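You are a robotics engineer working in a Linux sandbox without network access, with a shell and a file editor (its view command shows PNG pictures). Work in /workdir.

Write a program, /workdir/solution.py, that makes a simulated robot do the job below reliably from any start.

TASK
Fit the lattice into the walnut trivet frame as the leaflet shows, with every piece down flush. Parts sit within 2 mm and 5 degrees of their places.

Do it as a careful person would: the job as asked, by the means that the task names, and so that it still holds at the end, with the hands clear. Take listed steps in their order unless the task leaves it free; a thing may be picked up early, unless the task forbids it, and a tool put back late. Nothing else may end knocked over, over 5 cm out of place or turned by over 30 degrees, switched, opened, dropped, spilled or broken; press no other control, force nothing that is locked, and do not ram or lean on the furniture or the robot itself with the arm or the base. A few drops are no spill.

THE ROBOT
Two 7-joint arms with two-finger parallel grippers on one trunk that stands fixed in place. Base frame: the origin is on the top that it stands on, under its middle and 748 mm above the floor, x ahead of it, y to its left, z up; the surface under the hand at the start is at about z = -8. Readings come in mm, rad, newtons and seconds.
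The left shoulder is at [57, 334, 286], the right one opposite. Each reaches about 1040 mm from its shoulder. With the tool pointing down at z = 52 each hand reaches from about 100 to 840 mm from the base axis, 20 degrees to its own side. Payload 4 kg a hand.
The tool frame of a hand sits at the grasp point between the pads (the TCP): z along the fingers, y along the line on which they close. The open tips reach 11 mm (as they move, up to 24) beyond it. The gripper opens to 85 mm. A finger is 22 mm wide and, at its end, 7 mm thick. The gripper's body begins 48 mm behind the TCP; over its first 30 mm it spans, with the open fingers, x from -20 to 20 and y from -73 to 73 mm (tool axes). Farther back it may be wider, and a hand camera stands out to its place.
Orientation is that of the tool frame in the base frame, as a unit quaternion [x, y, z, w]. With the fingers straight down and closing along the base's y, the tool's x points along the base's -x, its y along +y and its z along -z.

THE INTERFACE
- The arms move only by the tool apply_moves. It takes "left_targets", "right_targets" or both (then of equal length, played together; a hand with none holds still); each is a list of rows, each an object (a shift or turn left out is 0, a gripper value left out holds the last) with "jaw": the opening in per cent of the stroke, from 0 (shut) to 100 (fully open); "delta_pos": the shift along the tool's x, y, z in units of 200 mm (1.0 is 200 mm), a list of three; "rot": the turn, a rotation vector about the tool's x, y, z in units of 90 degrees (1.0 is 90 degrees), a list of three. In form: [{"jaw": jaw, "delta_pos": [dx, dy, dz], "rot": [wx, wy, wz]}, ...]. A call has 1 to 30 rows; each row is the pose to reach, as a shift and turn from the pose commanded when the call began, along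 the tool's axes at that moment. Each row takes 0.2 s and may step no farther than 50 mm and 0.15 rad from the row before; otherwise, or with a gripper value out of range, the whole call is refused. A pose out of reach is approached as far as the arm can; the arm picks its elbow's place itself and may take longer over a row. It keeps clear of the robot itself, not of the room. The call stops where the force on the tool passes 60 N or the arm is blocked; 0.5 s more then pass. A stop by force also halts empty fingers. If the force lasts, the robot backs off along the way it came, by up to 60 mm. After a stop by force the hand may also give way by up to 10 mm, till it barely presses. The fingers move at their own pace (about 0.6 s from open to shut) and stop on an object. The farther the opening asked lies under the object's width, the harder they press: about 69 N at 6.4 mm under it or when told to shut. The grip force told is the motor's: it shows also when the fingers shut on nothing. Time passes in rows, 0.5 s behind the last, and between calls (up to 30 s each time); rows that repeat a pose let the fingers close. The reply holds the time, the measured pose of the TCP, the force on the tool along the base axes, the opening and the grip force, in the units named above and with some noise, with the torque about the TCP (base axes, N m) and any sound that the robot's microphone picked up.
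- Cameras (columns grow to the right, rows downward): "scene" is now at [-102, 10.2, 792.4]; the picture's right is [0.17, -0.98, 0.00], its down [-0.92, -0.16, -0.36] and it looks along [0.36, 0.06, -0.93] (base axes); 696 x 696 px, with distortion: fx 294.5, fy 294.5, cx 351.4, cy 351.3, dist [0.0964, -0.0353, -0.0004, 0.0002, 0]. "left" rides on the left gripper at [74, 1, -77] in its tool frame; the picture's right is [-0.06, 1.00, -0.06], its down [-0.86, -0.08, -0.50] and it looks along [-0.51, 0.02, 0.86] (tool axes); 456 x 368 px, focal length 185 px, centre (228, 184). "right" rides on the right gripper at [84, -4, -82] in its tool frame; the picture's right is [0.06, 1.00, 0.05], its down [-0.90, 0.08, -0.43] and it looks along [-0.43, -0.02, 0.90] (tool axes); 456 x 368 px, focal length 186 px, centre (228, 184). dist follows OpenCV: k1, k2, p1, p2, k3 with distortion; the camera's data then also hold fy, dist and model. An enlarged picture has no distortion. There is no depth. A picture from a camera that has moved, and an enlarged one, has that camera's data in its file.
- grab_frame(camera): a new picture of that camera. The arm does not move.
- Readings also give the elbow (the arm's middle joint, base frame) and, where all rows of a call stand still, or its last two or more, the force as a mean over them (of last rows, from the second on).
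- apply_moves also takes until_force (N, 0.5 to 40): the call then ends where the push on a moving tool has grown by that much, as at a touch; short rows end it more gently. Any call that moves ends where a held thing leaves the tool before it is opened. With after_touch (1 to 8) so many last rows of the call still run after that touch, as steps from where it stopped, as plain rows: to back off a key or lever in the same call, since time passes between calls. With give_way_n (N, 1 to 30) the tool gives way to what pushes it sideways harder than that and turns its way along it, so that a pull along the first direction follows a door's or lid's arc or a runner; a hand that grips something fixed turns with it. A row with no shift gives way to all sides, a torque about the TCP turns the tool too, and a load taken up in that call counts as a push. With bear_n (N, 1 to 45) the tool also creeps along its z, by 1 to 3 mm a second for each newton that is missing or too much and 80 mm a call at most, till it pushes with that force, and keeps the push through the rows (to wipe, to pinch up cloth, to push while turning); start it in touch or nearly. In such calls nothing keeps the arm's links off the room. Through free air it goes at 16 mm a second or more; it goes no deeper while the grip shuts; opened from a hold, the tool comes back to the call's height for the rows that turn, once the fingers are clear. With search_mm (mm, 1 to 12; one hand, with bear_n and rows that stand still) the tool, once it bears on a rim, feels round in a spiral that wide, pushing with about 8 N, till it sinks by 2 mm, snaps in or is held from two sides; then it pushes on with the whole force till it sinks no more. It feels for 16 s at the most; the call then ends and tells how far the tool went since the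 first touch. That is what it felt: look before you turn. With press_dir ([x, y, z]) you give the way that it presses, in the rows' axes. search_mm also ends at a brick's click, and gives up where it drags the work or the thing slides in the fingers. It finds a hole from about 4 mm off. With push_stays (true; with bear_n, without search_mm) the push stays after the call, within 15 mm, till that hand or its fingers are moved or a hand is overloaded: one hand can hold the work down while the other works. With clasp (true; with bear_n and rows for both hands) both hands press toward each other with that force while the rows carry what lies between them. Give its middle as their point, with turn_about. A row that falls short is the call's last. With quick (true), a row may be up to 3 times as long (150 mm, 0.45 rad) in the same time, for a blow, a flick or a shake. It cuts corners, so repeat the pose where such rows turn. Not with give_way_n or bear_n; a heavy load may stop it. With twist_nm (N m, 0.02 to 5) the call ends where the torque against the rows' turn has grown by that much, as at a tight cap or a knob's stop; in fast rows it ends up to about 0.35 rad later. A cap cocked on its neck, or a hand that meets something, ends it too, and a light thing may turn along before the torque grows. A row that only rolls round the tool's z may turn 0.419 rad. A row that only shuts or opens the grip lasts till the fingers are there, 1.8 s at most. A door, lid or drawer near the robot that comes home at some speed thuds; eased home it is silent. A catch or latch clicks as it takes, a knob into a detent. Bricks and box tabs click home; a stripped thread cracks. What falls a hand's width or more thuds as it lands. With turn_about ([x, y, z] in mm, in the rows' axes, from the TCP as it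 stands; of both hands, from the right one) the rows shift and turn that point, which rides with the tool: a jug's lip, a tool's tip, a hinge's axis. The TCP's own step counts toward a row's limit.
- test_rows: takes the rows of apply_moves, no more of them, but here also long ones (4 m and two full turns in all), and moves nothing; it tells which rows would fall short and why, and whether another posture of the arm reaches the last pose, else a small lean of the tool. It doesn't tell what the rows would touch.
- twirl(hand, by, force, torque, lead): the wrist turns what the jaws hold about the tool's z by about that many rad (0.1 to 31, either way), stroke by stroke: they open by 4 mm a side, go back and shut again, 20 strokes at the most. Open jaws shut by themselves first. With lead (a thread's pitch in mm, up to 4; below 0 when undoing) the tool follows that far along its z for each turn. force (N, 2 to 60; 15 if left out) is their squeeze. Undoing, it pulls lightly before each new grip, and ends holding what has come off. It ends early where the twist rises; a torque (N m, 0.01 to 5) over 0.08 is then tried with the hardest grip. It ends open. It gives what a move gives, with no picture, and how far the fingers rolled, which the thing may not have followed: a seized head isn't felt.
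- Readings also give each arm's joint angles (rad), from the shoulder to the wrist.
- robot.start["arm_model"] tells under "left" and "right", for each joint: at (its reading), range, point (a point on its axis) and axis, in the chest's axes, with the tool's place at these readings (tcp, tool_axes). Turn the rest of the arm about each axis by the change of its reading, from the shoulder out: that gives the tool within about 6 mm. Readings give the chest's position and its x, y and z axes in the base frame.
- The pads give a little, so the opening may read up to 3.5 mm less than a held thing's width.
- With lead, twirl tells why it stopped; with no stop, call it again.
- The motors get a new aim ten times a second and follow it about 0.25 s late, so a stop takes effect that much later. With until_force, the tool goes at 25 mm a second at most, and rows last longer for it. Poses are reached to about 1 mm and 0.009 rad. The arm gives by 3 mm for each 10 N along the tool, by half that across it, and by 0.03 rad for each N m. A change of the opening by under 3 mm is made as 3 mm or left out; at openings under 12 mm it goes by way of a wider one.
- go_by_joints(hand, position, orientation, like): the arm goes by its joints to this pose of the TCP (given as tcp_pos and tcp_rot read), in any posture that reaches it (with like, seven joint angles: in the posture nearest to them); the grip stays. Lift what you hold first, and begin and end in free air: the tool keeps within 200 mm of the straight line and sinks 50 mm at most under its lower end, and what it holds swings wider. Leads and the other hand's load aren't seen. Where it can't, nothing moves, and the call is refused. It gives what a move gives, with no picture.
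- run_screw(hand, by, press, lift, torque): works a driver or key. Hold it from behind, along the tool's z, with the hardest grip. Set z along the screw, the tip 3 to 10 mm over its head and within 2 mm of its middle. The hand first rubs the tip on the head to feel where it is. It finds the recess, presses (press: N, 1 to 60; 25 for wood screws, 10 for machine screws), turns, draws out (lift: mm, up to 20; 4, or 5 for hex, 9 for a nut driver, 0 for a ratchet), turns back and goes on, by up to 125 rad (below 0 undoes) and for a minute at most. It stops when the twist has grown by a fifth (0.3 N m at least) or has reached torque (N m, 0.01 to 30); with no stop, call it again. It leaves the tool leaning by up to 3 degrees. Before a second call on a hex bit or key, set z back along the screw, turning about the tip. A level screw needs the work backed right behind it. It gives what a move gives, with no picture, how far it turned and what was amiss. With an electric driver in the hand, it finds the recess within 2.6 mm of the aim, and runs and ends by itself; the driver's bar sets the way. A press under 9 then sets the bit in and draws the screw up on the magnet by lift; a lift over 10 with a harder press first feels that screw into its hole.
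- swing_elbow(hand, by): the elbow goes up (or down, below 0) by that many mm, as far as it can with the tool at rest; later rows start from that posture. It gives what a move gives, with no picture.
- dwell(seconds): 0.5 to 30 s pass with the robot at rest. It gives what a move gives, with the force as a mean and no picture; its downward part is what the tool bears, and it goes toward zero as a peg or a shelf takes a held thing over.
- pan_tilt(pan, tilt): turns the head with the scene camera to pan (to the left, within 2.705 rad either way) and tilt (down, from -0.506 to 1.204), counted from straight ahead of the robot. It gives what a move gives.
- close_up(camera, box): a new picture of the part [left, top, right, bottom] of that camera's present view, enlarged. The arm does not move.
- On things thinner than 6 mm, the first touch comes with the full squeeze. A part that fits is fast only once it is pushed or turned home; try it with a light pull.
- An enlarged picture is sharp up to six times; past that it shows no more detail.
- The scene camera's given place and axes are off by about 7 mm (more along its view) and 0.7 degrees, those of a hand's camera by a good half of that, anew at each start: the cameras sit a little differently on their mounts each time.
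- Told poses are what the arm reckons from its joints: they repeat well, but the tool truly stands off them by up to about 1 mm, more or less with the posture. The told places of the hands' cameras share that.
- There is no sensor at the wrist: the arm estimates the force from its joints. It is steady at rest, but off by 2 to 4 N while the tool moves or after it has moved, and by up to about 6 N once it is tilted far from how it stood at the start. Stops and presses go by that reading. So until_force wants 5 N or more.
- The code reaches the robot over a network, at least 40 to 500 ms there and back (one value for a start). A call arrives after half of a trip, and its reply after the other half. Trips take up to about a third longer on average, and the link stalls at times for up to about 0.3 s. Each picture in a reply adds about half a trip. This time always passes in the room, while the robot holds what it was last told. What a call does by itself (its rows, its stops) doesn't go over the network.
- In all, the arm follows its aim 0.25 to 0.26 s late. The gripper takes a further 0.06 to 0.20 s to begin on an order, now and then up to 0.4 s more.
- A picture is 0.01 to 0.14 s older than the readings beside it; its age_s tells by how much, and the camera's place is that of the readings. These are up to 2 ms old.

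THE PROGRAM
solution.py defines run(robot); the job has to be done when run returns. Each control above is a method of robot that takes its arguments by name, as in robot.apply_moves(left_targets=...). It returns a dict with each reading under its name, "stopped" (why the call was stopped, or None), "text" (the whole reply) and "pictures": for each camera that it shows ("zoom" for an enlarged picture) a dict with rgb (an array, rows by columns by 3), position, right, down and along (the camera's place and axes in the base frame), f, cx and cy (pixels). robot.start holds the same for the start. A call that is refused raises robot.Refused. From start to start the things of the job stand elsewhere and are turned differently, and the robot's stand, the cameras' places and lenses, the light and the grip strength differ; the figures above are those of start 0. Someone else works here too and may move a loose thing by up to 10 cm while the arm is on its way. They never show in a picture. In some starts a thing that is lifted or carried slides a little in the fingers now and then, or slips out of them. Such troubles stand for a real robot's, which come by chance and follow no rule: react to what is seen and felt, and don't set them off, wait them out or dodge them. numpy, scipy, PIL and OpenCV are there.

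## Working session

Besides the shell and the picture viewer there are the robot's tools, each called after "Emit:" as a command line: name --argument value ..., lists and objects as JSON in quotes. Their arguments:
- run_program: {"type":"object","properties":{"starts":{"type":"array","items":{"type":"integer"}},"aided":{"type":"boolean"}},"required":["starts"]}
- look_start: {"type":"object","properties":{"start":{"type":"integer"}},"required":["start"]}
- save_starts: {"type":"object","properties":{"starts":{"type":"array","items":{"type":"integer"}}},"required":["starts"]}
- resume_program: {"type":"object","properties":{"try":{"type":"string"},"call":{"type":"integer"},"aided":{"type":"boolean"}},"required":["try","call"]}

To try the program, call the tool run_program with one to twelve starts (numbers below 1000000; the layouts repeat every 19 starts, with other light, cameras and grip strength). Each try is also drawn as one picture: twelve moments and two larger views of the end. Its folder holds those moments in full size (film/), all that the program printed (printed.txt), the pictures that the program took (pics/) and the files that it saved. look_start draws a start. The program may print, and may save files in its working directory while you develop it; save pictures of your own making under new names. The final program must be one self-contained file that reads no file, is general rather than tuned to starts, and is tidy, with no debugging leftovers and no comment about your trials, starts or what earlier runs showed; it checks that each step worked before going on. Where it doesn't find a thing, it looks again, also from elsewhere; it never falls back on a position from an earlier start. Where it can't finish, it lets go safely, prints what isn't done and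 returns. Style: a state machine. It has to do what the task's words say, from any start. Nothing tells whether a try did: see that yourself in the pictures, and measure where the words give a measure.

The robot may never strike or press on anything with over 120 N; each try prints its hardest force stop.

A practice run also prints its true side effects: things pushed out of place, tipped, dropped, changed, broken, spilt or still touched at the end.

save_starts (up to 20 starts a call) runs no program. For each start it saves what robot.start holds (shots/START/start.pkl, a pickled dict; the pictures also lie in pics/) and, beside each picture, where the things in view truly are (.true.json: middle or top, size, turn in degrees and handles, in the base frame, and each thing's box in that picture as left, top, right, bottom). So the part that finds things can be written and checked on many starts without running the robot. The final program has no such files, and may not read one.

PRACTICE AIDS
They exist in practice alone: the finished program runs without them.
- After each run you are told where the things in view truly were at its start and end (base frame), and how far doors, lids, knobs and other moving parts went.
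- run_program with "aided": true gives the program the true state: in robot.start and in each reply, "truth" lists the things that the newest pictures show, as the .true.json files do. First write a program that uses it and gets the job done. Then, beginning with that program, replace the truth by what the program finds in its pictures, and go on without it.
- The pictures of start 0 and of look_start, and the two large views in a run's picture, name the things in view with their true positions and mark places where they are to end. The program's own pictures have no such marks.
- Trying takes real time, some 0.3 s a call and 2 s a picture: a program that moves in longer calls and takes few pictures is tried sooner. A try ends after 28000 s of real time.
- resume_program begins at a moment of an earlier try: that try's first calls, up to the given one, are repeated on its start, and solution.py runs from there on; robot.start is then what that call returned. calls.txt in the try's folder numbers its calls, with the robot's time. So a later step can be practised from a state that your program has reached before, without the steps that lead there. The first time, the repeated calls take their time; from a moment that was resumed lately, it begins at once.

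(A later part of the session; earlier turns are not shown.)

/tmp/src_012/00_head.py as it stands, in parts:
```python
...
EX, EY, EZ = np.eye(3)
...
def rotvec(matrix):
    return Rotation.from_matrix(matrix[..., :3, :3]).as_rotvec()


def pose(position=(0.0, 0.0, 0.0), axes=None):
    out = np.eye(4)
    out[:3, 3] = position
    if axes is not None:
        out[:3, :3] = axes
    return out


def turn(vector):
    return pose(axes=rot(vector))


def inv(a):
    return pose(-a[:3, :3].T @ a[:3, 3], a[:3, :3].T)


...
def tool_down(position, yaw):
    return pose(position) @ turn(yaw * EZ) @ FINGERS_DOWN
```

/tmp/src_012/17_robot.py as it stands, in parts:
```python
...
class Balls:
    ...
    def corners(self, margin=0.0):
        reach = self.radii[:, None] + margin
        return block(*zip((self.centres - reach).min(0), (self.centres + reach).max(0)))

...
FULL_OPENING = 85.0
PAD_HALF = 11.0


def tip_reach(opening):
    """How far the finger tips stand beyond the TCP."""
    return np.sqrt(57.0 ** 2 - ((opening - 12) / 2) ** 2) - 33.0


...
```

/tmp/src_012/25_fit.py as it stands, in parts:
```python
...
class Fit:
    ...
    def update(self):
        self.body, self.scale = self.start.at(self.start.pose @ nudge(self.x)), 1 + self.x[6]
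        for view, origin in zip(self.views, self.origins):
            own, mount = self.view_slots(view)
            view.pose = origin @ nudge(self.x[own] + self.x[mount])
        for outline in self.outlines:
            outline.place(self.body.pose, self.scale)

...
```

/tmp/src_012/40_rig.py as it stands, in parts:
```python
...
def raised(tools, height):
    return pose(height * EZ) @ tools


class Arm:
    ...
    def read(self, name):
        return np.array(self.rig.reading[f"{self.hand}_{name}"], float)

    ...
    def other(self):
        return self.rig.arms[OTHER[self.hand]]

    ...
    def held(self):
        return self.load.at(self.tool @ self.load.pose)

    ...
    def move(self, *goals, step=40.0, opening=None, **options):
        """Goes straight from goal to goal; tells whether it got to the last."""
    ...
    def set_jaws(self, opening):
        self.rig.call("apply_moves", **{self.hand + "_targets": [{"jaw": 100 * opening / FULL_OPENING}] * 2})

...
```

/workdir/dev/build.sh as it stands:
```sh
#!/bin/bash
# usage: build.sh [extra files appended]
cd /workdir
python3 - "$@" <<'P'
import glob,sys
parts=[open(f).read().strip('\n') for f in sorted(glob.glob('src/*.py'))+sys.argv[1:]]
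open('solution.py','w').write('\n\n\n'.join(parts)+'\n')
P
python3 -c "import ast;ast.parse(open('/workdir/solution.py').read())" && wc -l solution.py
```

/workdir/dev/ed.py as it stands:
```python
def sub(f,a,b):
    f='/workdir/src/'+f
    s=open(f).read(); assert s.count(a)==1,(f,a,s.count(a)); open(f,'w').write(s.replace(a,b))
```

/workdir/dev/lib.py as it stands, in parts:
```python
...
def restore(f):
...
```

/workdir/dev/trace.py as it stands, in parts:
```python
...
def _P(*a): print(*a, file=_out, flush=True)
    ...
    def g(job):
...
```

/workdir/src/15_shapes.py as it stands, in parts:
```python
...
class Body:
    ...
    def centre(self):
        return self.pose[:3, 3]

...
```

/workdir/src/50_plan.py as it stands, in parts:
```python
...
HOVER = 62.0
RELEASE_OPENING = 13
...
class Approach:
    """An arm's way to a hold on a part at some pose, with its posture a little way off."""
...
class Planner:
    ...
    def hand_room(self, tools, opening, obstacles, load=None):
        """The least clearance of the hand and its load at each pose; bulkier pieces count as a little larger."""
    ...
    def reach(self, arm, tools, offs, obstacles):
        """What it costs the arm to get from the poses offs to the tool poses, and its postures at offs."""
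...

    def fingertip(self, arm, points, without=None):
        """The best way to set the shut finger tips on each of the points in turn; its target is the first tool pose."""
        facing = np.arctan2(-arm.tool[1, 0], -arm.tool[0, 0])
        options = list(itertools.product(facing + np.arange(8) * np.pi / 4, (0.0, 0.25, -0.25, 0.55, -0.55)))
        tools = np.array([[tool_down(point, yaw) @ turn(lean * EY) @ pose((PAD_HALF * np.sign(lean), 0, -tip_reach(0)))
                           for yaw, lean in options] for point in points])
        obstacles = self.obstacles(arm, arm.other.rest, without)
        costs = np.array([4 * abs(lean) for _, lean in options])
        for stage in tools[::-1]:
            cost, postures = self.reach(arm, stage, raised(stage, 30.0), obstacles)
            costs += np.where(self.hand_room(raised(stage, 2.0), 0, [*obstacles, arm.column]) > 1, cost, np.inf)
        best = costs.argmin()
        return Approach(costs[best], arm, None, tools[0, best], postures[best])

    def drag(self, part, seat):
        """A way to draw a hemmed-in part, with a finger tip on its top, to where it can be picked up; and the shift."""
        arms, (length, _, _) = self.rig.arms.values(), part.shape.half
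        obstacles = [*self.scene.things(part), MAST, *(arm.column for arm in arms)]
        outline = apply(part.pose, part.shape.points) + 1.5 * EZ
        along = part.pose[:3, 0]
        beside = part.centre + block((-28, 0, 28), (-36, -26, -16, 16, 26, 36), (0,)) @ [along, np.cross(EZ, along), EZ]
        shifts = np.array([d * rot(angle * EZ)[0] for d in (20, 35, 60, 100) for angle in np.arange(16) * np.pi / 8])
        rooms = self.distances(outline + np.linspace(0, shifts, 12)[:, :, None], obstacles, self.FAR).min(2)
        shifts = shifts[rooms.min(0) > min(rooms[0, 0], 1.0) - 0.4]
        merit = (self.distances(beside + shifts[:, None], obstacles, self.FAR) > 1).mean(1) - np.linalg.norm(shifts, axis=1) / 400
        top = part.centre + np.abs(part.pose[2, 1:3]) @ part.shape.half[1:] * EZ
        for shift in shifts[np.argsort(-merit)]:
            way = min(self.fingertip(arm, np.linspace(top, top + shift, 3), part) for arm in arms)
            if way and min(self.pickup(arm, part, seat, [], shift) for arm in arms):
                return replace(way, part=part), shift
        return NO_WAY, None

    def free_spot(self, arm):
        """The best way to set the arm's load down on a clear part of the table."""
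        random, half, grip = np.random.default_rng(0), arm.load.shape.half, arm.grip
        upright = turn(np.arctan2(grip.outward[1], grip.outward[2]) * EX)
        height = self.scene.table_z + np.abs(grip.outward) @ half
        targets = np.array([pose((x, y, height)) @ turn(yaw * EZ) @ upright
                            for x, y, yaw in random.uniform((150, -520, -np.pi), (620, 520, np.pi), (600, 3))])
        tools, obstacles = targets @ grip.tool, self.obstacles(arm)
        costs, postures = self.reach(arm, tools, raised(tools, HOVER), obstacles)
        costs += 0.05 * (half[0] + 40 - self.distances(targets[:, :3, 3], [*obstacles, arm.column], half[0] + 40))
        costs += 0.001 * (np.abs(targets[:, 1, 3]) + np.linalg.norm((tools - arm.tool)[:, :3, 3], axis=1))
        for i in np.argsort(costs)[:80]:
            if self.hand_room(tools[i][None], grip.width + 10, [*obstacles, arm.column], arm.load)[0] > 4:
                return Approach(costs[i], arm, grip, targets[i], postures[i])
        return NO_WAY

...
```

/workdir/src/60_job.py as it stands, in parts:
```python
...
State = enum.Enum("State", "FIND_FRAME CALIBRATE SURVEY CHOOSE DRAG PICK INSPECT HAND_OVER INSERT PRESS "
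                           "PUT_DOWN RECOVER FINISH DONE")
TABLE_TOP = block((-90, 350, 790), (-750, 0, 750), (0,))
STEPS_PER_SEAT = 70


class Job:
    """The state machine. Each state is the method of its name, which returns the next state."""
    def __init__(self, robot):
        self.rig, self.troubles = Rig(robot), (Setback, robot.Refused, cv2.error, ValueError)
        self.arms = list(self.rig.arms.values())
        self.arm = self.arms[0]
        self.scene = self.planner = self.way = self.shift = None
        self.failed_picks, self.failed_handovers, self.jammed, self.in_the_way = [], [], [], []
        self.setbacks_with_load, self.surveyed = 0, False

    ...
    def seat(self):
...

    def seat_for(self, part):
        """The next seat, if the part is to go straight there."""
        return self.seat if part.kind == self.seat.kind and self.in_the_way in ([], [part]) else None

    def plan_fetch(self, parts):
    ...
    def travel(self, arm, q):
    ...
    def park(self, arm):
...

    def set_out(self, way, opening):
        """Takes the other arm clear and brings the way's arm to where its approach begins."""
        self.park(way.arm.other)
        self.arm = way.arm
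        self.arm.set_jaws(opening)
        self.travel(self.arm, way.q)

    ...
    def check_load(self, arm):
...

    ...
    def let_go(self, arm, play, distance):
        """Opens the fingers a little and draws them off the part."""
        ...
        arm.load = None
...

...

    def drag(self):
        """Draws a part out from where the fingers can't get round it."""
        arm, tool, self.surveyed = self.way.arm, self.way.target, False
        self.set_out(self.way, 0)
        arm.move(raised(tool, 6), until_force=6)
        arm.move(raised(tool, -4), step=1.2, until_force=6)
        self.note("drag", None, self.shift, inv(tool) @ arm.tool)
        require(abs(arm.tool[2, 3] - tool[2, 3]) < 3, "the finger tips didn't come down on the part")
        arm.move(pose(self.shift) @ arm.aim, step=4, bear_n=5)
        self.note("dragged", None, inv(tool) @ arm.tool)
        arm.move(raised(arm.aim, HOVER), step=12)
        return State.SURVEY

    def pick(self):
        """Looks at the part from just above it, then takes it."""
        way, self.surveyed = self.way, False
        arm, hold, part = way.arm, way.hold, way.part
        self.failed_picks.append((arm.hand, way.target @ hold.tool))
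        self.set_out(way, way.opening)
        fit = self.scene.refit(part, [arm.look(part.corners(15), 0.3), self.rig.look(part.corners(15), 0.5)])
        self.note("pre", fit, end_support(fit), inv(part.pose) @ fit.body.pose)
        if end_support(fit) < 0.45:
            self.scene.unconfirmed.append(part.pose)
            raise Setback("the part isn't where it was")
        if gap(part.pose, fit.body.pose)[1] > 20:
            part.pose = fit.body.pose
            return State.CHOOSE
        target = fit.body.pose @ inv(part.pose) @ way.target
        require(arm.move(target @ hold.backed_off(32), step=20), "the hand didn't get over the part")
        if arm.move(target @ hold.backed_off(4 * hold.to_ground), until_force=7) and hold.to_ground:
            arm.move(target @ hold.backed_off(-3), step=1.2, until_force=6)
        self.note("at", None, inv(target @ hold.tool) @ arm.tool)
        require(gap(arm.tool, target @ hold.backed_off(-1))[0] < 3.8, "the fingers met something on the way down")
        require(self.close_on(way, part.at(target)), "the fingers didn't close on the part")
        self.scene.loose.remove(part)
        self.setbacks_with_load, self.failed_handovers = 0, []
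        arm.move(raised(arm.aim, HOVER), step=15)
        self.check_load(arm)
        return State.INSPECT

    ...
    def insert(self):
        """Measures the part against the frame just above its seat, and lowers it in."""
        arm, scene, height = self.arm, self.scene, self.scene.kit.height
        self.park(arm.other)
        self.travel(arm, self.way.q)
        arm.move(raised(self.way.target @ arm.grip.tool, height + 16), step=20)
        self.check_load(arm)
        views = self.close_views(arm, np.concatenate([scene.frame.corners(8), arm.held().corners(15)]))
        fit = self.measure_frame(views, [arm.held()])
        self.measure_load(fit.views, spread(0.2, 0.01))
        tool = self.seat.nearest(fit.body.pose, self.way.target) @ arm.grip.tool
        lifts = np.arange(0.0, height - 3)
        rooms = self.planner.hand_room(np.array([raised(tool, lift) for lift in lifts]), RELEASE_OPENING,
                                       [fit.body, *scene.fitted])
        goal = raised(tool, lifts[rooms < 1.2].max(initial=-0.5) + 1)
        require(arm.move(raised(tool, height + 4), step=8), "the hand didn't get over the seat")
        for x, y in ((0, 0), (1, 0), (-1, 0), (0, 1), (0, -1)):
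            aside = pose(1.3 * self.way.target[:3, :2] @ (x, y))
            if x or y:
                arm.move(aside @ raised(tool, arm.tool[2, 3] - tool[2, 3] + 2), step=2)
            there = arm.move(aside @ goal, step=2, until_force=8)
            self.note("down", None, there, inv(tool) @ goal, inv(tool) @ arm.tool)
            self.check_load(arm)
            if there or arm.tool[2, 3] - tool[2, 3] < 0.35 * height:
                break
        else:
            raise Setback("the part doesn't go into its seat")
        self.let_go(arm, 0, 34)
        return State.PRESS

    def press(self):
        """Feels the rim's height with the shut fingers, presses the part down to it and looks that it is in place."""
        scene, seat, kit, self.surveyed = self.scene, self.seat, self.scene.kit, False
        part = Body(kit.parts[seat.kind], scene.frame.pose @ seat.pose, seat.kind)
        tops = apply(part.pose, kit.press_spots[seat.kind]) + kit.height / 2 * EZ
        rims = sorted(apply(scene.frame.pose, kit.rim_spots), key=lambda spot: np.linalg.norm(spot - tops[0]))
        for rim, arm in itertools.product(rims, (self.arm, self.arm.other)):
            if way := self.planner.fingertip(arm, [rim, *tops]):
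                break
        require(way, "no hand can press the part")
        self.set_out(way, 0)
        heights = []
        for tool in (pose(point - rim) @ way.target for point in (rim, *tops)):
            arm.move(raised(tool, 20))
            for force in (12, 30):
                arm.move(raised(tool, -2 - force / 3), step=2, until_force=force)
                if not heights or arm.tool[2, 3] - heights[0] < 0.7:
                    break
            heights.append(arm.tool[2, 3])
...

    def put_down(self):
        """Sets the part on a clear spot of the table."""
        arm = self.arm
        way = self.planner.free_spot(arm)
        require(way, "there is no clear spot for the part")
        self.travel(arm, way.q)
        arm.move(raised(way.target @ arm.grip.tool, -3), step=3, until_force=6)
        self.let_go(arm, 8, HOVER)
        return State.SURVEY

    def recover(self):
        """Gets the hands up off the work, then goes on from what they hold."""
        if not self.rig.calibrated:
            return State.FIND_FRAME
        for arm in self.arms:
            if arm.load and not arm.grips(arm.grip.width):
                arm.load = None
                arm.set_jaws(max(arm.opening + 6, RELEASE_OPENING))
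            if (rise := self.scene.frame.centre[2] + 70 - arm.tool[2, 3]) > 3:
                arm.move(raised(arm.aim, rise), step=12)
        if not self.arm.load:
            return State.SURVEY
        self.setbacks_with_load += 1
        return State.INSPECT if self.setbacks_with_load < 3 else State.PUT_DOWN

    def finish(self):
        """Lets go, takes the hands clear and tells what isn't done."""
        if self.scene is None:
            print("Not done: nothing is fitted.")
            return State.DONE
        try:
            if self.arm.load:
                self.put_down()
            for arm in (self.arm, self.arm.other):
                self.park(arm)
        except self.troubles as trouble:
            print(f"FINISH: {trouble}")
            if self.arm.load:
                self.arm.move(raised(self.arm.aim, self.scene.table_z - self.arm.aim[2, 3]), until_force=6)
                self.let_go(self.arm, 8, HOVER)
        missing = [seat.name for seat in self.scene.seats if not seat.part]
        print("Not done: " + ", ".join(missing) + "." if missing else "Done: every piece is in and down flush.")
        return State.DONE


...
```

```bash
cd /workdir && python3 - <<'E'
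exec(open('/workdir/dev/ed.py').read())
P='50_plan.py'; J='60_job.py'
s=open('/workdir/src/'+P).read()
a=s.index('    def fingertip('); b=s.index('    def drag(')
s=s[:a]+'''    def fingertip(self, arm, points, part):
        """The best way to set one finger's tip on each of the points in turn; its target is the first tool pose."""
        heading = np.arctan2(part.pose[1, 0], part.pose[0, 0])
        options = list(itertools.product(heading + np.arange(8) * np.pi / 4, (0.0, 0.25, -0.25, 0.55, -0.55), (1, -1)))
        tip = np.array([PAD_HALF, (RELEASE_OPENING + FINGER_THICK) / 2, -tip_reach(RELEASE_OPENING)])
        tools = np.array([[tool_down(point, yaw) @ turn(lean * EY) @ pose(tip * (np.sign(lean), finger, 1))
                           for yaw, lean, finger in options] for point in points])
        obstacles = self.obstacles(arm, arm.other.rest, part)
        costs = np.array([4 * abs(lean) for _, lean, _ in options])
        for stage in tools[::-1]:
            cost, postures = self.reach(arm, stage, raised(stage, 30.0), obstacles)
            room = self.hand_room(raised(stage, 2.0), RELEASE_OPENING, [*obstacles, arm.column])
            costs += np.where(room > 1, cost + 0.1 * np.maximum(5 - room, 0), np.inf)
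        best = costs.argmin()
        return Approach(costs[best], arm, None, tools[0, best], postures[best], part=part)

'''+s[b:]
open('/workdir/src/'+P,'w').write(s)
sub(P,"return replace(way, part=part), shift","return way, shift")
sub(P,"if self.hand_room(tools[i][None], grip.width + 10, [*obstacles, arm.column], arm.load)[0] > 4:",
      "if self.hand_room(raised(tools[[i]], 5), grip.width + 10, [*obstacles, arm.column], arm.load)[0] > 5:")
R='17_robot.py'
sub(R,"PAD_HALF = 11.0\n","PAD_HALF = 11.0\nFINGER_THICK = 7.0\n")
sub(J,'''        return self.seat if part.kind == self.seat.kind and self.in_the_way in ([], [part]) else None
''','''        clear = all(stray is part or stray not in self.scene.loose for stray in self.in_the_way)
        return self.seat if clear and part.kind == self.seat.kind else None
''')
sub(J,"def set_out(self, way, opening):","def set_out(self, way):")
sub(J,"self.arm.set_jaws(opening)","self.arm.set_jaws(way.opening)")
sub(J,"self.set_out(self.way, 0)","self.set_out(self.way)")
sub(J,"self.set_out(way, 0)","self.set_out(way)")
sub(J,"self.set_out(way, way.opening)","self.set_out(way)")
sub(J,"with the shut fingers,","with a finger tip,")
sub(J,"the finger tips didn't come down","the finger didn't come down")
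s=open('/workdir/src/'+J).read()
a=s.index('    def put_down('); b=s.index('    def recover(')
s=s[:a]+'''    def put_down(self):
        """Sets the part on a clear spot of the table or, failing that, on what is below it."""
        arm = self.arm
        if self.setbacks_with_load < 5 and (way := self.planner.free_spot(arm)):
            self.travel(arm, way.q)
        lowest = arm.held().corners()[:, 2].min()
        arm.move(raised(arm.aim, self.scene.table_z - 3 - lowest), step=3, until_force=6)
        self.let_go(arm, 8, HOVER)
        return State.SURVEY

'''+s[b:]
open('/workdir/src/'+J,'w').write(s)
sub(J,'''        try:
            if self.arm.load:
                self.put_down()
            for arm in (self.arm, self.arm.other):
                self.park(arm)
        except self.troubles as trouble:
            print(f"FINISH: {trouble}")
            if self.arm.load:
                self.arm.move(raised(self.arm.aim, self.scene.table_z - self.arm.aim[2, 3]), until_force=6)
                self.let_go(self.arm, 8, HOVER)
''','''        for _ in range(SETBACKS_PER_SPOT + 2):
            try:
                if self.arm.load:
                    self.put_down()
                for arm in (self.arm, self.arm.other):
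                    self.park(arm)
                break
            except self.troubles as trouble:
                print(f"FINISH: {trouble}")
                self.setbacks_with_load += 1
''')
sub(J,"self.setbacks_with_load < 5 and","self.setbacks_with_load < SETBACKS_PER_SPOT and")
sub(J,"self.setbacks_with_load < 3 else","self.setbacks_with_load < SETBACKS_PER_HOLD else")
sub(J,"STEPS_PER_SEAT = 70\n","STEPS_PER_SEAT = 90\nSETBACKS_PER_HOLD = 3\nSETBACKS_PER_SPOT = 5\n")
E
cat > /tmp/a.py <<'E'
exec(open('/workdir/dev/lib.py').read())
for f in sorted(glob.glob('/workdir/runs/012_*/o.txt')):
    L=open(f).read().split('\n')
    for i,l in enumerate(L):
        if ' drag ' in l:
            n=int(l.split()[0]); g=sorted(x for x in glob.glob(os.path.dirname(f)+'/n*.pkl') if int(x.split('/n')[-1][:3])<n)[-1]
            job,D=restore(g); seat=job.scene.seats[-1]
            for p in job.scene.loose:
                t=time.time(); w,sh=job.planner.drag(p,seat)
                print(g[-35:],p.centre,l[:40],w.cost,sh,w and np.degrees(rotvec(inv(p.pose)@w.target)),time.time()-t)
for f in ('014_start5702/n101_load','014_start11405/n010_load'):
    job,D=restore('/workdir/runs/'+f+'.pkl'); w=job.planner.free_spot(job.arm); print(w.cost,w.target[:3,3])
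E
python3 /tmp/a.py
```

```text
ir/runs/012_start27/n093_seated.pkl [ 428.87 -197.05   -4.06]   094 drag [ 32.34 -13.39   0.  ] <-0.3  0.12829681807599466 [ 32.34 -13.39   0.  ] [ 68.78 -68.91  69.47] 0.7715790271759033
dir/runs/012_start6/n104_seated.pkl [216.74  44.4    2.77]   105 drag [-18.48  -7.65   0.  ] <-0.0  0.13580777997563614 [-18.48  -7.65   0.  ] [ 68.81 -68.85  69.55] 0.6662712097167969
dir/runs/012_start8/n106_seated.pkl [ 426.17 -198.09   -5.1 ]   107 drag [32.34 13.39  0.  ] <-0.0 -0. 0.09383533839846833 [32.34 13.39  0.  ] [ 84.42 -34.74  35.53] 0.626408576965332
dir/runs/012_start8/n106_seated.pkl [392.96 112.99   7.73]   107 drag [32.34 13.39  0.  ] <-0.0 -0. inf None Approach(cost=inf, arm=None, hold=None, target=None, q=None, opening=13, part=None) 4.481472730636597
0.7512187385355907 [563.65 324.83  -6.54]
0.5754411354775139 [599.48 225.27  -2.87]
```

```bash
cd /workdir && python3 - <<'E'
exec(open('/workdir/dev/ed.py').read())
J='60_job.py'
sub(J,"for x, y in ((0, 0), (1, 0), (-1, 0), (0, 1), (0, -1)):","for x, y in WIGGLES:")
sub(J,"SETBACKS_PER_SPOT = 5\n","SETBACKS_PER_SPOT = 5\nWIGGLES = ((0, 0), (1, 0), (-1, 0), (0, 1), (0, -1), (1, -1), (1, 1), (-1, 1), (-1, -1), (-2, 0), (2, 0))\n")
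E
cat > dev/sab.py <<'E'
_insert = Job.insert
_done = set(); _rng = None
def _ins(job):
    global _rng
    if _rng is None:
        _rng = np.random.default_rng(int(abs(job.scene.frame.centre[0] * 100)))
        _done.update(set(range(10)) - set(_rng.choice(10, 4, replace=False).tolist()))
    k = len(job.scene.fitted)
    if k not in _done:
        _done.add(k); arm = job.arm
        job.park(arm.other); job.travel(arm, job.way.q)
        mode = _rng.integers(3)
        d = _rng.uniform(-1, 1, 3) * (1, 1, 0)
        if mode == 0:
            arm.move(pose(25 * d - 8 * EX + 12 * EZ) @ arm.aim @ turn(_rng.uniform(-0.35, 0.35) * EZ))
        elif mode == 1:
            arm.move(pose(9 * d - 15 * EZ) @ arm.aim @ turn(_rng.uniform(-0.1, 0.1) * EZ))
        else:
            arm.move(raised(arm.aim, 15))
            a = _rng.uniform(1.7, 4.6); e = np.array([np.cos(a), np.sin(a), 0]); e = e / np.abs(e).max() * _rng.uniform(60, 135)
            arm.move(pose((job.scene.frame.centre + e - arm.held().centre) * (1, 1, 0)) @ arm.aim, until_force=12)
        _P('SABOTAGE', job.seat.name, mode)
        arm.set_jaws(14); arm.set_jaws(0)
        job.check_load(arm)
    return _insert(job)
Job.insert = _ins
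E
dev/build.sh dev/trace.py dev/sab.py
```

```text
2061 solution.py
```

Emit:
run_program --starts '[5702,11405,13306,15207,17108,190000,380001,41]' --aided true

```text
start 5702: the program crashed; ended at 228 s after 239 calls; force stops 0; side effects: none; picture: runs/015_start5702/film.png
truly, at the start (base frame, mm): long lattice strip middle [202.0, 387.0, 5.0], turned 33.0 degrees; long lattice strip middle [57.0, 155.0, 0.0], turned -108.0 degrees; long lattice strip middle [354.0, 324.0, 8.0], turned 81.0 degrees; long lattice strip middle [401.0, 317.0, 8.0], turned 81.0 degrees; cherry corner brace middle [126.0, 211.0, 0.0], turned -101.0 degrees; cherry corner brace middle [101.0, -195.0, 0.0], turned -119.0 degrees; cherry corner brace middle [339.0, -129.0, 5.0], turned 28.0 degrees; cherry corner brace middle [116.0, -21.0, 0.0], turned -13.0 degrees; red notched brace middle [342.0, -62.0, 0.0], turned 170.0 degrees; red notched brace middle [299.0, -242.0, 8.0], turned 91.0 degrees; trivet leaflet middle [534.0, -25.0, 114.0], turned -103.0 degrees; walnut trivet frame middle [277.0, 92.0, 13.0], turned -93.0 degrees; brace holder middle [247.0, -194.0, -2.0], turned -89.0 degrees; strip holder middle [331.0, 328.0, -2.0], turned -99.0 degrees
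truly, at the end (base frame, mm): long lattice strip middle [202.0, 387.0, 5.0], turned 33.0 degrees; long lattice strip middle [306.0, 91.0, 16.0], turned -93.0 degrees; long lattice strip middle [354.0, 324.0, 8.0], turned 81.0 degrees; long lattice strip middle [401.0, 317.0, 8.0], turned 81.0 degrees; cherry corner brace middle [126.0, 211.0, 0.0], turned -101.0 degrees; cherry corner brace middle [101.0, -195.0, 0.0], turned -119.0 degrees; cherry corner brace middle [339.0, -129.0, 5.0], turned 28.0 degrees; cherry corner brace middle [116.0, -21.0, 0.0], turned -13.0 degrees; red notched brace middle [342.0, -62.0, 0.0], turned 170.0 degrees; red notched brace middle [299.0, -242.0, 8.0], turned 91.0 degrees; walnut trivet frame middle [277.0, 92.0, 13.0], turned -93.0 degrees; trivet leaflet middle [534.0, -25.0, 114.0], turned -103.0 degrees; strip holder middle [331.0, 328.0, -2.0], turned -99.0 degrees; brace holder middle [247.0, -194.0, -2.0], turned -89.0 degrees
INSERT: the part slipped out of the fingers
Traceback (most recent call last):
  File "solution.py", line 2031, in run
    _run(robot)
    ~~~~^^^^^^^
  File "solution.py", line 1962, in run
    Job(robot).run()
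    ~~~~~~~~~~~~~~^^
  File "solution.py", line 1567, in run
    state = getattr(self, state.name.lower())()
  File "solution.py", line 2004, in g
    r = f(job)
  File "solution.py", line 1889, in press
    if way := self.planner.fingertip(arm, [rim, *tops]):
              ~~~~~~~~~~~~~~~~~~~~~~^^^^^^^^^^^^^^^^^^^
TypeError: Planner.fingertip() missing 1 required positional argument: 'part'

start 11405: the program crashed; ended at 156 s after 168 calls; force stops 0; side effects: none; picture: runs/015_start11405/film.png
truly, at the start (base frame, mm): long lattice strip middle [119.0, 148.0, 4.0], turned -20.0 degrees; long lattice strip middle [543.0, 173.0, 4.0], turned 103.0 degrees; long lattice strip middle [270.0, 274.0, 14.0], turned 99.0 degrees; long lattice strip middle [321.0, 282.0, 14.0], turned 99.0 degrees; cherry corner brace middle [248.0, -355.0, 13.0], turned -162.0 degrees; cherry corner brace middle [226.0, -57.0, 4.0], turned -70.0 degrees; cherry corner brace middle [328.0, -427.0, -2.0], turned -162.0 degrees; cherry corner brace middle [175.0, -127.0, -2.0], turned 96.0 degrees; red notched brace middle [513.0, -341.0, 4.0], turned -38.0 degrees; red notched brace middle [392.0, -350.0, 14.0], turned 90.0 degrees; walnut trivet frame middle [375.0, -24.0, 19.0], turned -90.0 degrees; brace holder middle [335.0, -296.0, 3.0], turned -90.0 degrees; trivet leaflet middle [677.0, -152.0, 125.0], turned -92.0 degrees; strip holder middle [245.0, 270.0, 3.0], turned -81.0 degrees
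truly, at the end (base frame, mm): long lattice strip middle [119.0, 148.0, 4.0], turned -20.0 degrees; long lattice strip middle [407.0, -24.0, 22.0], turned 90.0 degrees; long lattice strip middle [270.0, 274.0, 14.0], turned 99.0 degrees; long lattice strip middle [321.0, 282.0, 14.0], turned 99.0 degrees; cherry corner brace middle [248.0, -355.0, 13.0], turned -162.0 degrees; cherry corner brace middle [226.0, -57.0, 4.0], turned -70.0 degrees; cherry corner brace middle [328.0, -427.0, -2.0], turned -162.0 degrees; cherry corner brace middle [175.0, -127.0, -2.0], turned 96.0 degrees; red notched brace middle [513.0, -341.0, 4.0], turned -38.0 degrees; red notched brace middle [392.0, -350.0, 14.0], turned 90.0 degrees; walnut trivet frame middle [375.0, -24.0, 19.0], turned -90.0 degrees; trivet leaflet middle [677.0, -152.0, 125.0], turned -92.0 degrees; brace holder middle [335.0, -296.0, 3.0], turned -90.0 degrees; strip holder middle [245.0, 270.0, 3.0], turned -81.0 degrees
Traceback (most recent call last):
  File "solution.py", line 2031, in run
    _run(robot)
    ~~~~^^^^^^^
  File "solution.py", line 1962, in run
    Job(robot).run()
    ~~~~~~~~~~~~~~^^
  File "solution.py", line 1567, in run
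    state = getattr(self, state.name.lower())()
  File "solution.py", line 2004, in g
    r = f(job)
  File "solution.py", line 1889, in press
    if way := self.planner.fingertip(arm, [rim, *tops]):
              ~~~~~~~~~~~~~~~~~~~~~~^^^^^^^^^^^^^^^^^^^
TypeError: Planner.fingertip() missing 1 required positional argument: 'part'

start 13306: the program crashed; ended at 293 s after 264 calls; force stops 0; side effects: none; picture: runs/015_start13306/film.png
truly, at the start (base frame, mm): long lattice strip middle [246.0, 377.0, 14.0], turned 169.0 degrees; long lattice strip middle [336.0, 549.0, 15.0], turned -167.0 degrees; long lattice strip middle [482.0, 410.0, 19.0], turned 62.0 degrees; long lattice strip middle [529.0, 384.0, 19.0], turned 62.0 degrees; cherry corner brace middle [216.0, 39.0, 2.0], turned 93.0 degrees; cherry corner brace middle [364.0, -301.0, 2.0], turned -174.0 degrees; cherry corner brace middle [528.0, -137.0, 2.0], turned 147.0 degrees; cherry corner brace middle [192.0, -109.0, 9.0], turned 46.0 degrees; red notched brace middle [545.0, 128.0, 2.0], turned -112.0 degrees; red notched brace middle [424.0, -182.0, 19.0], turned 86.0 degrees; brace holder middle [369.0, -122.0, 8.0], turned -94.0 degrees; walnut trivet frame middle [382.0, 130.0, 25.0], turned -94.0 degrees; strip holder middle [458.0, 423.0, 8.0], turned -118.0 degrees; trivet leaflet middle [696.0, 148.0, 132.0], turned -93.0 degrees
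truly, at the end (base frame, mm): long lattice strip middle [246.0, 377.0, 14.0], turned 169.0 degrees; long lattice strip middle [415.0, 128.0, 27.0], turned 86.0 degrees; long lattice strip middle [482.0, 410.0, 19.0], turned 62.0 degrees; long lattice strip middle [529.0, 384.0, 19.0], turned 62.0 degrees; cherry corner brace middle [216.0, 39.0, 2.0], turned 93.0 degrees; cherry corner brace middle [364.0, -301.0, 2.0], turned -174.0 degrees; cherry corner brace middle [528.0, -137.0, 2.0], turned 147.0 degrees; cherry corner brace middle [192.0, -109.0, 9.0], turned 46.0 degrees; red notched brace middle [545.0, 128.0, 2.0], turned -112.0 degrees; red notched brace middle [424.0, -182.0, 19.0], turned 86.0 degrees; walnut trivet frame middle [382.0, 130.0, 25.0], turned -94.0 degrees; brace holder middle [369.0, -122.0, 8.0], turned -94.0 degrees; trivet leaflet middle [696.0, 148.0, 132.0], turned -93.0 degrees; strip holder middle [458.0, 423.0, 8.0], turned -118.0 degrees
INSERT: the part slipped out of the fingers
Traceback (most recent call last):
  File "solution.py", line 2031, in run
    _run(robot)
    ~~~~^^^^^^^
  File "solution.py", line 1962, in run
    Job(robot).run()
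    ~~~~~~~~~~~~~~^^
  File "solution.py", line 1567, in run
    state = getattr(self, state.name.lower())()
  File "solution.py", line 2004, in g
    r = f(job)
  File "solution.py", line 1889, in press
    if way := self.planner.fingertip(arm, [rim, *tops]):
              ~~~~~~~~~~~~~~~~~~~~~~^^^^^^^^^^^^^^^^^^^
TypeError: Planner.fingertip() missing 1 required positional argument: 'part'

start 15207: the program crashed; ended at 138 s after 169 calls; force stops 0; side effects: none; picture: runs/015_start15207/film.png
truly, at the start (base frame, mm): long lattice strip middle [-1.0, 515.0, 3.0], turned -65.0 degrees; long lattice strip middle [401.0, 628.0, -4.0], turned 91.0 degrees; long lattice strip middle [300.0, 558.0, 12.0], turned 95.0 degrees; long lattice strip middle [352.0, 563.0, 12.0], turned 95.0 degrees; cherry corner brace middle [146.0, 43.0, 3.0], turned 128.0 degrees; cherry corner brace middle [501.0, -161.0, 3.0], turned -105.0 degrees; cherry corner brace middle [186.0, -45.0, 3.0], turned 67.0 degrees; cherry corner brace middle [63.0, -128.0, 3.0], turned 47.0 degrees; red notched brace middle [427.0, -105.0, 3.0], turned 97.0 degrees; red notched brace middle [357.0, -65.0, 12.0], turned 98.0 degrees; brace holder middle [292.0, -19.0, 1.0], turned -82.0 degrees; walnut trivet frame middle [286.0, 243.0, 18.0], turned -85.0 degrees; strip holder middle [274.0, 556.0, 1.0], turned -85.0 degrees; trivet leaflet middle [563.0, 304.0, 120.0], turned -90.0 degrees
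truly, at the end (base frame, mm): long lattice strip middle [318.0, 246.0, 21.0], turned 95.0 degrees; long lattice strip middle [401.0, 628.0, -4.0], turned 91.0 degrees; long lattice strip middle [300.0, 558.0, 12.0], turned 95.0 degrees; long lattice strip middle [352.0, 563.0, 12.0], turned 95.0 degrees; cherry corner brace middle [146.0, 43.0, 3.0], turned 128.0 degrees; cherry corner brace middle [501.0, -161.0, 3.0], turned -105.0 degrees; cherry corner brace middle [186.0, -45.0, 3.0], turned 67.0 degrees; cherry corner brace middle [63.0, -128.0, 3.0], turned 47.0 degrees; red notched brace middle [427.0, -105.0, 3.0], turned 97.0 degrees; red notched brace middle [357.0, -65.0, 12.0], turned 98.0 degrees; walnut trivet frame middle [286.0, 243.0, 18.0], turned -85.0 degrees; trivet leaflet middle [563.0, 304.0, 120.0], turned -90.0 degrees; brace holder middle [292.0, -19.0, 1.0], turned -82.0 degrees; strip holder middle [274.0, 556.0, 1.0], turned -85.0 degrees
Traceback (most recent call last):
  File "solution.py", line 2031, in run
    _run(robot)
    ~~~~^^^^^^^
  File "solution.py", line 1962, in run
    Job(robot).run()
    ~~~~~~~~~~~~~~^^
  File "solution.py", line 1567, in run
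    state = getattr(self, state.name.lower())()
  File "solution.py", line 2004, in g
    r = f(job)
  File "solution.py", line 1889, in press
    if way := self.planner.fingertip(arm, [rim, *tops]):
              ~~~~~~~~~~~~~~~~~~~~~~^^^^^^^^^^^^^^^^^^^
TypeError: Planner.fingertip() missing 1 required positional argument: 'part'

start 17108: the program crashed; ended at 125 s after 165 calls; force stops 0; side effects: none; picture: runs/015_start17108/film.png
truly, at the start (base frame, mm): long lattice strip middle [199.0, 254.0, 2.0], turned 130.0 degrees; long lattice strip middle [228.0, 164.0, 2.0], turned 176.0 degrees; long lattice strip middle [342.0, -198.0, 10.0], turned 85.0 degrees; long lattice strip middle [388.0, -202.0, 10.0], turned 85.0 degrees; cherry corner brace middle [430.0, -198.0, -4.0], turned 101.0 degrees; cherry corner brace middle [293.0, -367.0, 2.0], turned 140.0 degrees; cherry corner brace middle [497.0, -96.0, -4.0], turned 92.0 degrees; cherry corner brace middle [154.0, -230.0, 2.0], turned -93.0 degrees; red notched brace middle [496.0, -198.0, 2.0], turned 161.0 degrees; red notched brace middle [343.0, 350.0, 10.0], turned -93.0 degrees; walnut trivet frame middle [369.0, 18.0, 15.0], turned -95.0 degrees; trivet leaflet middle [676.0, -27.0, 126.0], turned -95.0 degrees; brace holder middle [392.0, 299.0, 0.0], turned 87.0 degrees; strip holder middle [318.0, -197.0, 0.0], turned -95.0 degrees
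truly, at the end (base frame, mm): long lattice strip middle [199.0, 254.0, 2.0], turned 130.0 degrees; long lattice strip middle [398.0, 15.0, 18.0], turned 85.0 degrees; long lattice strip middle [342.0, -198.0, 10.0], turned 85.0 degrees; long lattice strip middle [388.0, -202.0, 10.0], turned 85.0 degrees; cherry corner brace middle [430.0, -198.0, -4.0], turned 101.0 degrees; cherry corner brace middle [293.0, -367.0, 2.0], turned 140.0 degrees; cherry corner brace middle [497.0, -96.0, -4.0], turned 92.0 degrees; cherry corner brace middle [154.0, -230.0, 2.0], turned -93.0 degrees; red notched brace middle [496.0, -198.0, 2.0], turned 161.0 degrees; red notched brace middle [343.0, 350.0, 10.0], turned -93.0 degrees; walnut trivet frame middle [369.0, 18.0, 15.0], turned -95.0 degrees; strip holder middle [318.0, -197.0, 0.0], turned -95.0 degrees; trivet leaflet middle [676.0, -27.0, 126.0], turned -95.0 degrees; brace holder middle [392.0, 299.0, 0.0], turned 87.0 degrees
Traceback (most recent call last):
  File "solution.py", line 2031, in run
    _run(robot)
    ~~~~^^^^^^^
  File "solution.py", line 1962, in run
    Job(robot).run()
    ~~~~~~~~~~~~~~^^
  File "solution.py", line 1567, in run
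    state = getattr(self, state.name.lower())()
  File "solution.py", line 2004, in g
    r = f(job)
  File "solution.py", line 1889, in press
    if way := self.planner.fingertip(arm, [rim, *tops]):
              ~~~~~~~~~~~~~~~~~~~~~~^^^^^^^^^^^^^^^^^^^
TypeError: Planner.fingertip() missing 1 required positional argument: 'part'

start 190000: the program crashed; ended at 135 s after 168 calls; force stops 0; side effects: none; picture: runs/015_start190000/film.png
truly, at the start (base frame, mm): long lattice strip middle [498.0, 164.0, 1.0], turned 94.0 degrees; long lattice strip middle [448.0, 364.0, 1.0], turned 110.0 degrees; long lattice strip middle [276.0, 293.0, 10.0], turned 99.0 degrees; long lattice strip middle [326.0, 301.0, 10.0], turned 99.0 degrees; cherry corner brace middle [212.0, -36.0, 1.0], turned 137.0 degrees; cherry corner brace middle [421.0, -142.0, 1.0], turned -3.0 degrees; cherry corner brace middle [231.0, -223.0, 1.0], turned -54.0 degrees; cherry corner brace middle [537.0, -317.0, 1.0], turned -175.0 degrees; red notched brace middle [237.0, -139.0, 10.0], turned -178.0 degrees; red notched brace middle [452.0, -323.0, 10.0], turned 102.0 degrees; walnut trivet frame middle [369.0, -5.0, 16.0], turned -83.0 degrees; brace holder middle [388.0, -284.0, 0.0], turned -78.0 degrees; trivet leaflet middle [642.0, 6.0, 119.0], turned -81.0 degrees; strip holder middle [251.0, 289.0, 0.0], turned -81.0 degrees
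truly, at the end (base frame, mm): long lattice strip middle [498.0, 164.0, 1.0], turned 94.0 degrees; long lattice strip middle [400.0, -1.0, 18.0], turned 97.0 degrees; long lattice strip middle [276.0, 293.0, 10.0], turned 99.0 degrees; long lattice strip middle [326.0, 301.0, 10.0], turned 99.0 degrees; cherry corner brace middle [212.0, -36.0, 1.0], turned 137.0 degrees; cherry corner brace middle [421.0, -142.0, 1.0], turned -3.0 degrees; cherry corner brace middle [231.0, -223.0, 1.0], turned -54.0 degrees; cherry corner brace middle [537.0, -317.0, 1.0], turned -175.0 degrees; red notched brace middle [237.0, -139.0, 10.0], turned -178.0 degrees; red notched brace middle [452.0, -323.0, 10.0], turned 102.0 degrees; walnut trivet frame middle [369.0, -5.0, 16.0], turned -83.0 degrees; trivet leaflet middle [642.0, 6.0, 119.0], turned -81.0 degrees; brace holder middle [388.0, -284.0, 0.0], turned -78.0 degrees; strip holder middle [251.0, 289.0, 0.0], turned -81.0 degrees
Traceback (most recent call last):
  File "solution.py", line 2031, in run
    _run(robot)
    ~~~~^^^^^^^
  File "solution.py", line 1962, in run
    Job(robot).run()
    ~~~~~~~~~~~~~~^^
  File "solution.py", line 1567, in run
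    state = getattr(self, state.name.lower())()
  File "solution.py", line 2004, in g
    r = f(job)
  File "solution.py", line 1889, in press
    if way := self.planner.fingertip(arm, [rim, *tops]):
              ~~~~~~~~~~~~~~~~~~~~~~^^^^^^^^^^^^^^^^^^^
TypeError: Planner.fingertip() missing 1 required positional argument: 'part'

start 380001: the program crashed; ended at 120 s after 165 calls; force stops 0; side effects: none; picture: runs/015_start380001/film.png
truly, at the start (base frame, mm): long lattice strip middle [179.0, 26.0, 6.0], turned -72.0 degrees; long lattice strip middle [505.0, 283.0, 6.0], turned 79.0 degrees; long lattice strip middle [339.0, 316.0, 15.0], turned 110.0 degrees; long lattice strip middle [390.0, 335.0, 15.0], turned 110.0 degrees; cherry corner brace middle [192.0, -357.0, 6.0], turned -144.0 degrees; cherry corner brace middle [451.0, -219.0, 11.0], turned -138.0 degrees; cherry corner brace middle [120.0, -126.0, 6.0], turned 116.0 degrees; cherry corner brace middle [500.0, -355.0, 6.0], turned -170.0 degrees; red notched brace middle [192.0, -127.0, 6.0], turned -89.0 degrees; red notched brace middle [395.0, -356.0, 15.0], turned 88.0 degrees; trivet leaflet middle [664.0, 21.0, 136.0], turned -87.0 degrees; walnut trivet frame middle [358.0, -15.0, 21.0], turned -88.0 degrees; brace holder middle [338.0, -298.0, 4.0], turned -92.0 degrees; strip holder middle [314.0, 307.0, 4.0], turned -70.0 degrees
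truly, at the end (base frame, mm): long lattice strip middle [179.0, 26.0, 6.0], turned -72.0 degrees; long lattice strip middle [391.0, -13.0, 24.0], turned 91.0 degrees; long lattice strip middle [339.0, 316.0, 15.0], turned 110.0 degrees; long lattice strip middle [390.0, 335.0, 15.0], turned 110.0 degrees; cherry corner brace middle [192.0, -357.0, 6.0], turned -144.0 degrees; cherry corner brace middle [451.0, -219.0, 11.0], turned -138.0 degrees; cherry corner brace middle [120.0, -126.0, 6.0], turned 116.0 degrees; cherry corner brace middle [500.0, -355.0, 6.0], turned -170.0 degrees; red notched brace middle [192.0, -127.0, 6.0], turned -89.0 degrees; red notched brace middle [395.0, -356.0, 15.0], turned 88.0 degrees; walnut trivet frame middle [358.0, -15.0, 21.0], turned -88.0 degrees; trivet leaflet middle [664.0, 21.0, 136.0], turned -87.0 degrees; brace holder middle [338.0, -298.0, 4.0], turned -92.0 degrees; strip holder middle [314.0, 307.0, 4.0], turned -70.0 degrees
Traceback (most recent call last):
  File "solution.py", line 2031, in run
    _run(robot)
    ~~~~^^^^^^^
  File "solution.py", line 1962, in run
    Job(robot).run()
    ~~~~~~~~~~~~~~^^
  File "solution.py", line 1567, in run
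    state = getattr(self, state.name.lower())()
  File "solution.py", line 2004, in g
    r = f(job)
  File "solution.py", line 1889, in press
    if way := self.planner.fingertip(arm, [rim, *tops]):
              ~~~~~~~~~~~~~~~~~~~~~~^^^^^^^^^^^^^^^^^^^
TypeError: Planner.fingertip() missing 1 required positional argument: 'part'

start 41: the program crashed; ended at 139 s after 148 calls; force stops 0; side effects: none; picture: runs/015_start41/film.png
truly, at the start (base frame, mm): long lattice strip middle [471.0, 367.0, 2.0], turned 106.0 degrees; long lattice strip middle [189.0, 156.0, -4.0], turned 81.0 degrees; long lattice strip middle [344.0, 340.0, 12.0], turned 93.0 degrees; long lattice strip middle [395.0, 343.0, 12.0], turned 93.0 degrees; cherry corner brace middle [239.0, -62.0, 15.0], turned -165.0 degrees; cherry corner brace middle [492.0, -114.0, 2.0], turned -138.0 degrees; cherry corner brace middle [115.0, -170.0, 2.0], turned 86.0 degrees; cherry corner brace middle [236.0, -161.0, 2.0], turned 159.0 degrees; red notched brace middle [353.0, -128.0, 12.0], turned -165.0 degrees; red notched brace middle [436.0, -226.0, 12.0], turned 101.0 degrees; brace holder middle [371.0, -185.0, 1.0], turned -79.0 degrees; trivet leaflet middle [644.0, 86.0, 128.0], turned -89.0 degrees; walnut trivet frame middle [354.0, 65.0, 17.0], turned -87.0 degrees; strip holder middle [318.0, 339.0, 1.0], turned -87.0 degrees
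truly, at the end (base frame, mm): long lattice strip middle [385.0, 67.0, 20.0], turned 93.0 degrees; long lattice strip middle [189.0, 156.0, -4.0], turned 81.0 degrees; long lattice strip middle [344.0, 340.0, 12.0], turned 93.0 degrees; long lattice strip middle [395.0, 343.0, 12.0], turned 93.0 degrees; cherry corner brace middle [239.0, -62.0, 15.0], turned -165.0 degrees; cherry corner brace middle [492.0, -114.0, 2.0], turned -138.0 degrees; cherry corner brace middle [115.0, -170.0, 2.0], turned 86.0 degrees; cherry corner brace middle [236.0, -161.0, 2.0], turned 159.0 degrees; red notched brace middle [353.0, -128.0, 12.0], turned -165.0 degrees; red notched brace middle [436.0, -226.0, 12.0], turned 101.0 degrees; walnut trivet frame middle [354.0, 65.0, 17.0], turned -87.0 degrees; trivet leaflet middle [644.0, 86.0, 128.0], turned -89.0 degrees; brace holder middle [371.0, -185.0, 1.0], turned -79.0 degrees; strip holder middle [318.0, 339.0, 1.0], turned -87.0 degrees
Traceback (most recent call last):
  File "solution.py", line 2031, in run
    _run(robot)
    ~~~~^^^^^^^
  File "solution.py", line 1962, in run
    Job(robot).run()
    ~~~~~~~~~~~~~~^^
  File "solution.py", line 1567, in run
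    state = getattr(self, state.name.lower())()
  File "solution.py", line 2004, in g
    r = f(job)
  File "solution.py", line 1889, in press
    if way := self.planner.fingertip(arm, [rim, *tops]):
              ~~~~~~~~~~~~~~~~~~~~~~^^^^^^^^^^^^^^^^^^^
TypeError: Planner.fingertip() missing 1 required positional argument: 'part'
```

```bash
cd /workdir && python3 - <<'E'
exec(open('/workdir/dev/ed.py').read())
J='60_job.py'
sub(J,"fingertip(arm, [rim, *tops])","fingertip(arm, [rim, *tops], part)")
sub(J,"cv2.error, ValueError)","cv2.error, ValueError, LookupError)")
E
rm -rf runs/015_*; dev/build.sh dev/trace.py dev/sab.py; python3 -m pyflakes --version; python3 -m pylint --version
```

```text
2061 solution.py
python3.13: No module named pyflakes
python3.13: No module named pylint
```

Emit:
run_program --starts '[5702,11405]' --aided true

```text
start 5702: the program ran to its end; ended at 1136 s after 1091 calls; force stops 0; side effects: none; picture: runs/016_start5702/film.png
truly, at the start (base frame, mm): long lattice strip middle [202.0, 387.0, 5.0], turned 33.0 degrees; long lattice strip middle [57.0, 155.0, 0.0], turned -108.0 degrees; long lattice strip middle [354.0, 324.0, 8.0], turned 81.0 degrees; long lattice strip middle [401.0, 317.0, 8.0], turned 81.0 degrees; cherry corner brace middle [126.0, 211.0, 0.0], turned -101.0 degrees; cherry corner brace middle [101.0, -195.0, 0.0], turned -119.0 degrees; cherry corner brace middle [339.0, -129.0, 5.0], turned 28.0 degrees; cherry corner brace middle [116.0, -21.0, 0.0], turned -13.0 degrees; red notched brace middle [342.0, -62.0, 0.0], turned 170.0 degrees; red notched brace middle [299.0, -242.0, 8.0], turned 91.0 degrees; trivet leaflet middle [534.0, -25.0, 114.0], turned -103.0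 degrees; walnut trivet frame middle [277.0, 92.0, 13.0], turned -93.0 degrees; brace holder middle [247.0, -194.0, -2.0], turned -89.0 degrees; strip holder middle [331.0, 328.0, -2.0], turned -99.0 degrees
truly, at the end (base frame, mm): long lattice strip middle [305.0, 92.0, 16.0], turned -93.0 degrees; long lattice strip middle [247.0, 95.0, 16.0], turned -93.0 degrees; long lattice strip middle [275.0, 64.0, 16.0], turned -3.0 degrees; long lattice strip middle [278.0, 122.0, 16.0], turned -3.0 degrees; cherry corner brace middle [221.0, 154.0, 16.0], turned 42.0 degrees; cherry corner brace middle [337.0, 148.0, 16.0], turned 132.0 degrees; cherry corner brace middle [331.0, 33.0, 16.0], turned 42.0 degrees; cherry corner brace middle [215.0, 38.0, 16.0], turned -48.0 degrees; red notched brace middle [276.0, 93.0, 16.0], turned 132.0 degrees; red notched brace middle [276.0, 93.0, 16.0], turned 42.0 degrees
INSERT: the part slipped out of the fingers
The far lower strip is in.
The near lower strip is in.
INSERT: the part slipped out of the fingers
The left upper strip is in.
The right upper strip is in.
The lower red brace is in.
INSERT: the part slipped out of the fingers
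The upper red brace is in.
The far left corner brace is in.
The far right corner brace is in.
INSERT: the part slipped out of the fingers
The near left corner brace is in.
The near right corner brace is in.
Done: every piece is in and down flush.

start 11405: the program ran to its end; ended at 1075 s after 1076 calls; force stops 0; side effects: none; picture: runs/016_start11405/film.png
truly, at the start (base frame, mm): long lattice strip middle [119.0, 148.0, 4.0], turned -20.0 degrees; long lattice strip middle [543.0, 173.0, 4.0], turned 103.0 degrees; long lattice strip middle [270.0, 274.0, 14.0], turned 99.0 degrees; long lattice strip middle [321.0, 282.0, 14.0], turned 99.0 degrees; cherry corner brace middle [248.0, -355.0, 13.0], turned -162.0 degrees; cherry corner brace middle [226.0, -57.0, 4.0], turned -70.0 degrees; cherry corner brace middle [328.0, -427.0, -2.0], turned -162.0 degrees; cherry corner brace middle [175.0, -127.0, -2.0], turned 96.0 degrees; red notched brace middle [513.0, -341.0, 4.0], turned -38.0 degrees; red notched brace middle [392.0, -350.0, 14.0], turned 90.0 degrees; walnut trivet frame middle [375.0, -24.0, 19.0], turned -90.0 degrees; brace holder middle [335.0, -296.0, 3.0], turned -90.0 degrees; trivet leaflet middle [677.0, -152.0, 125.0], turned -92.0 degrees; strip holder middle [245.0, 270.0, 3.0], turned -81.0 degrees
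truly, at the end (base frame, mm): 
INSERT: the part slipped out of the fingers
The far lower strip is in.
INSERT: the part slipped out of the fingers
The near lower strip is in.
The left upper strip is in.
The right upper strip is in.
The lower red brace is in.
INSERT: the part slipped out of the fingers
The upper red brace is in.
INSERT: the part slipped out of the fingers
The far left corner brace is in.
The far right corner brace is in.
The near left corner brace is in.
The near right corner brace is in.
Done: every piece is in and down flush.
```

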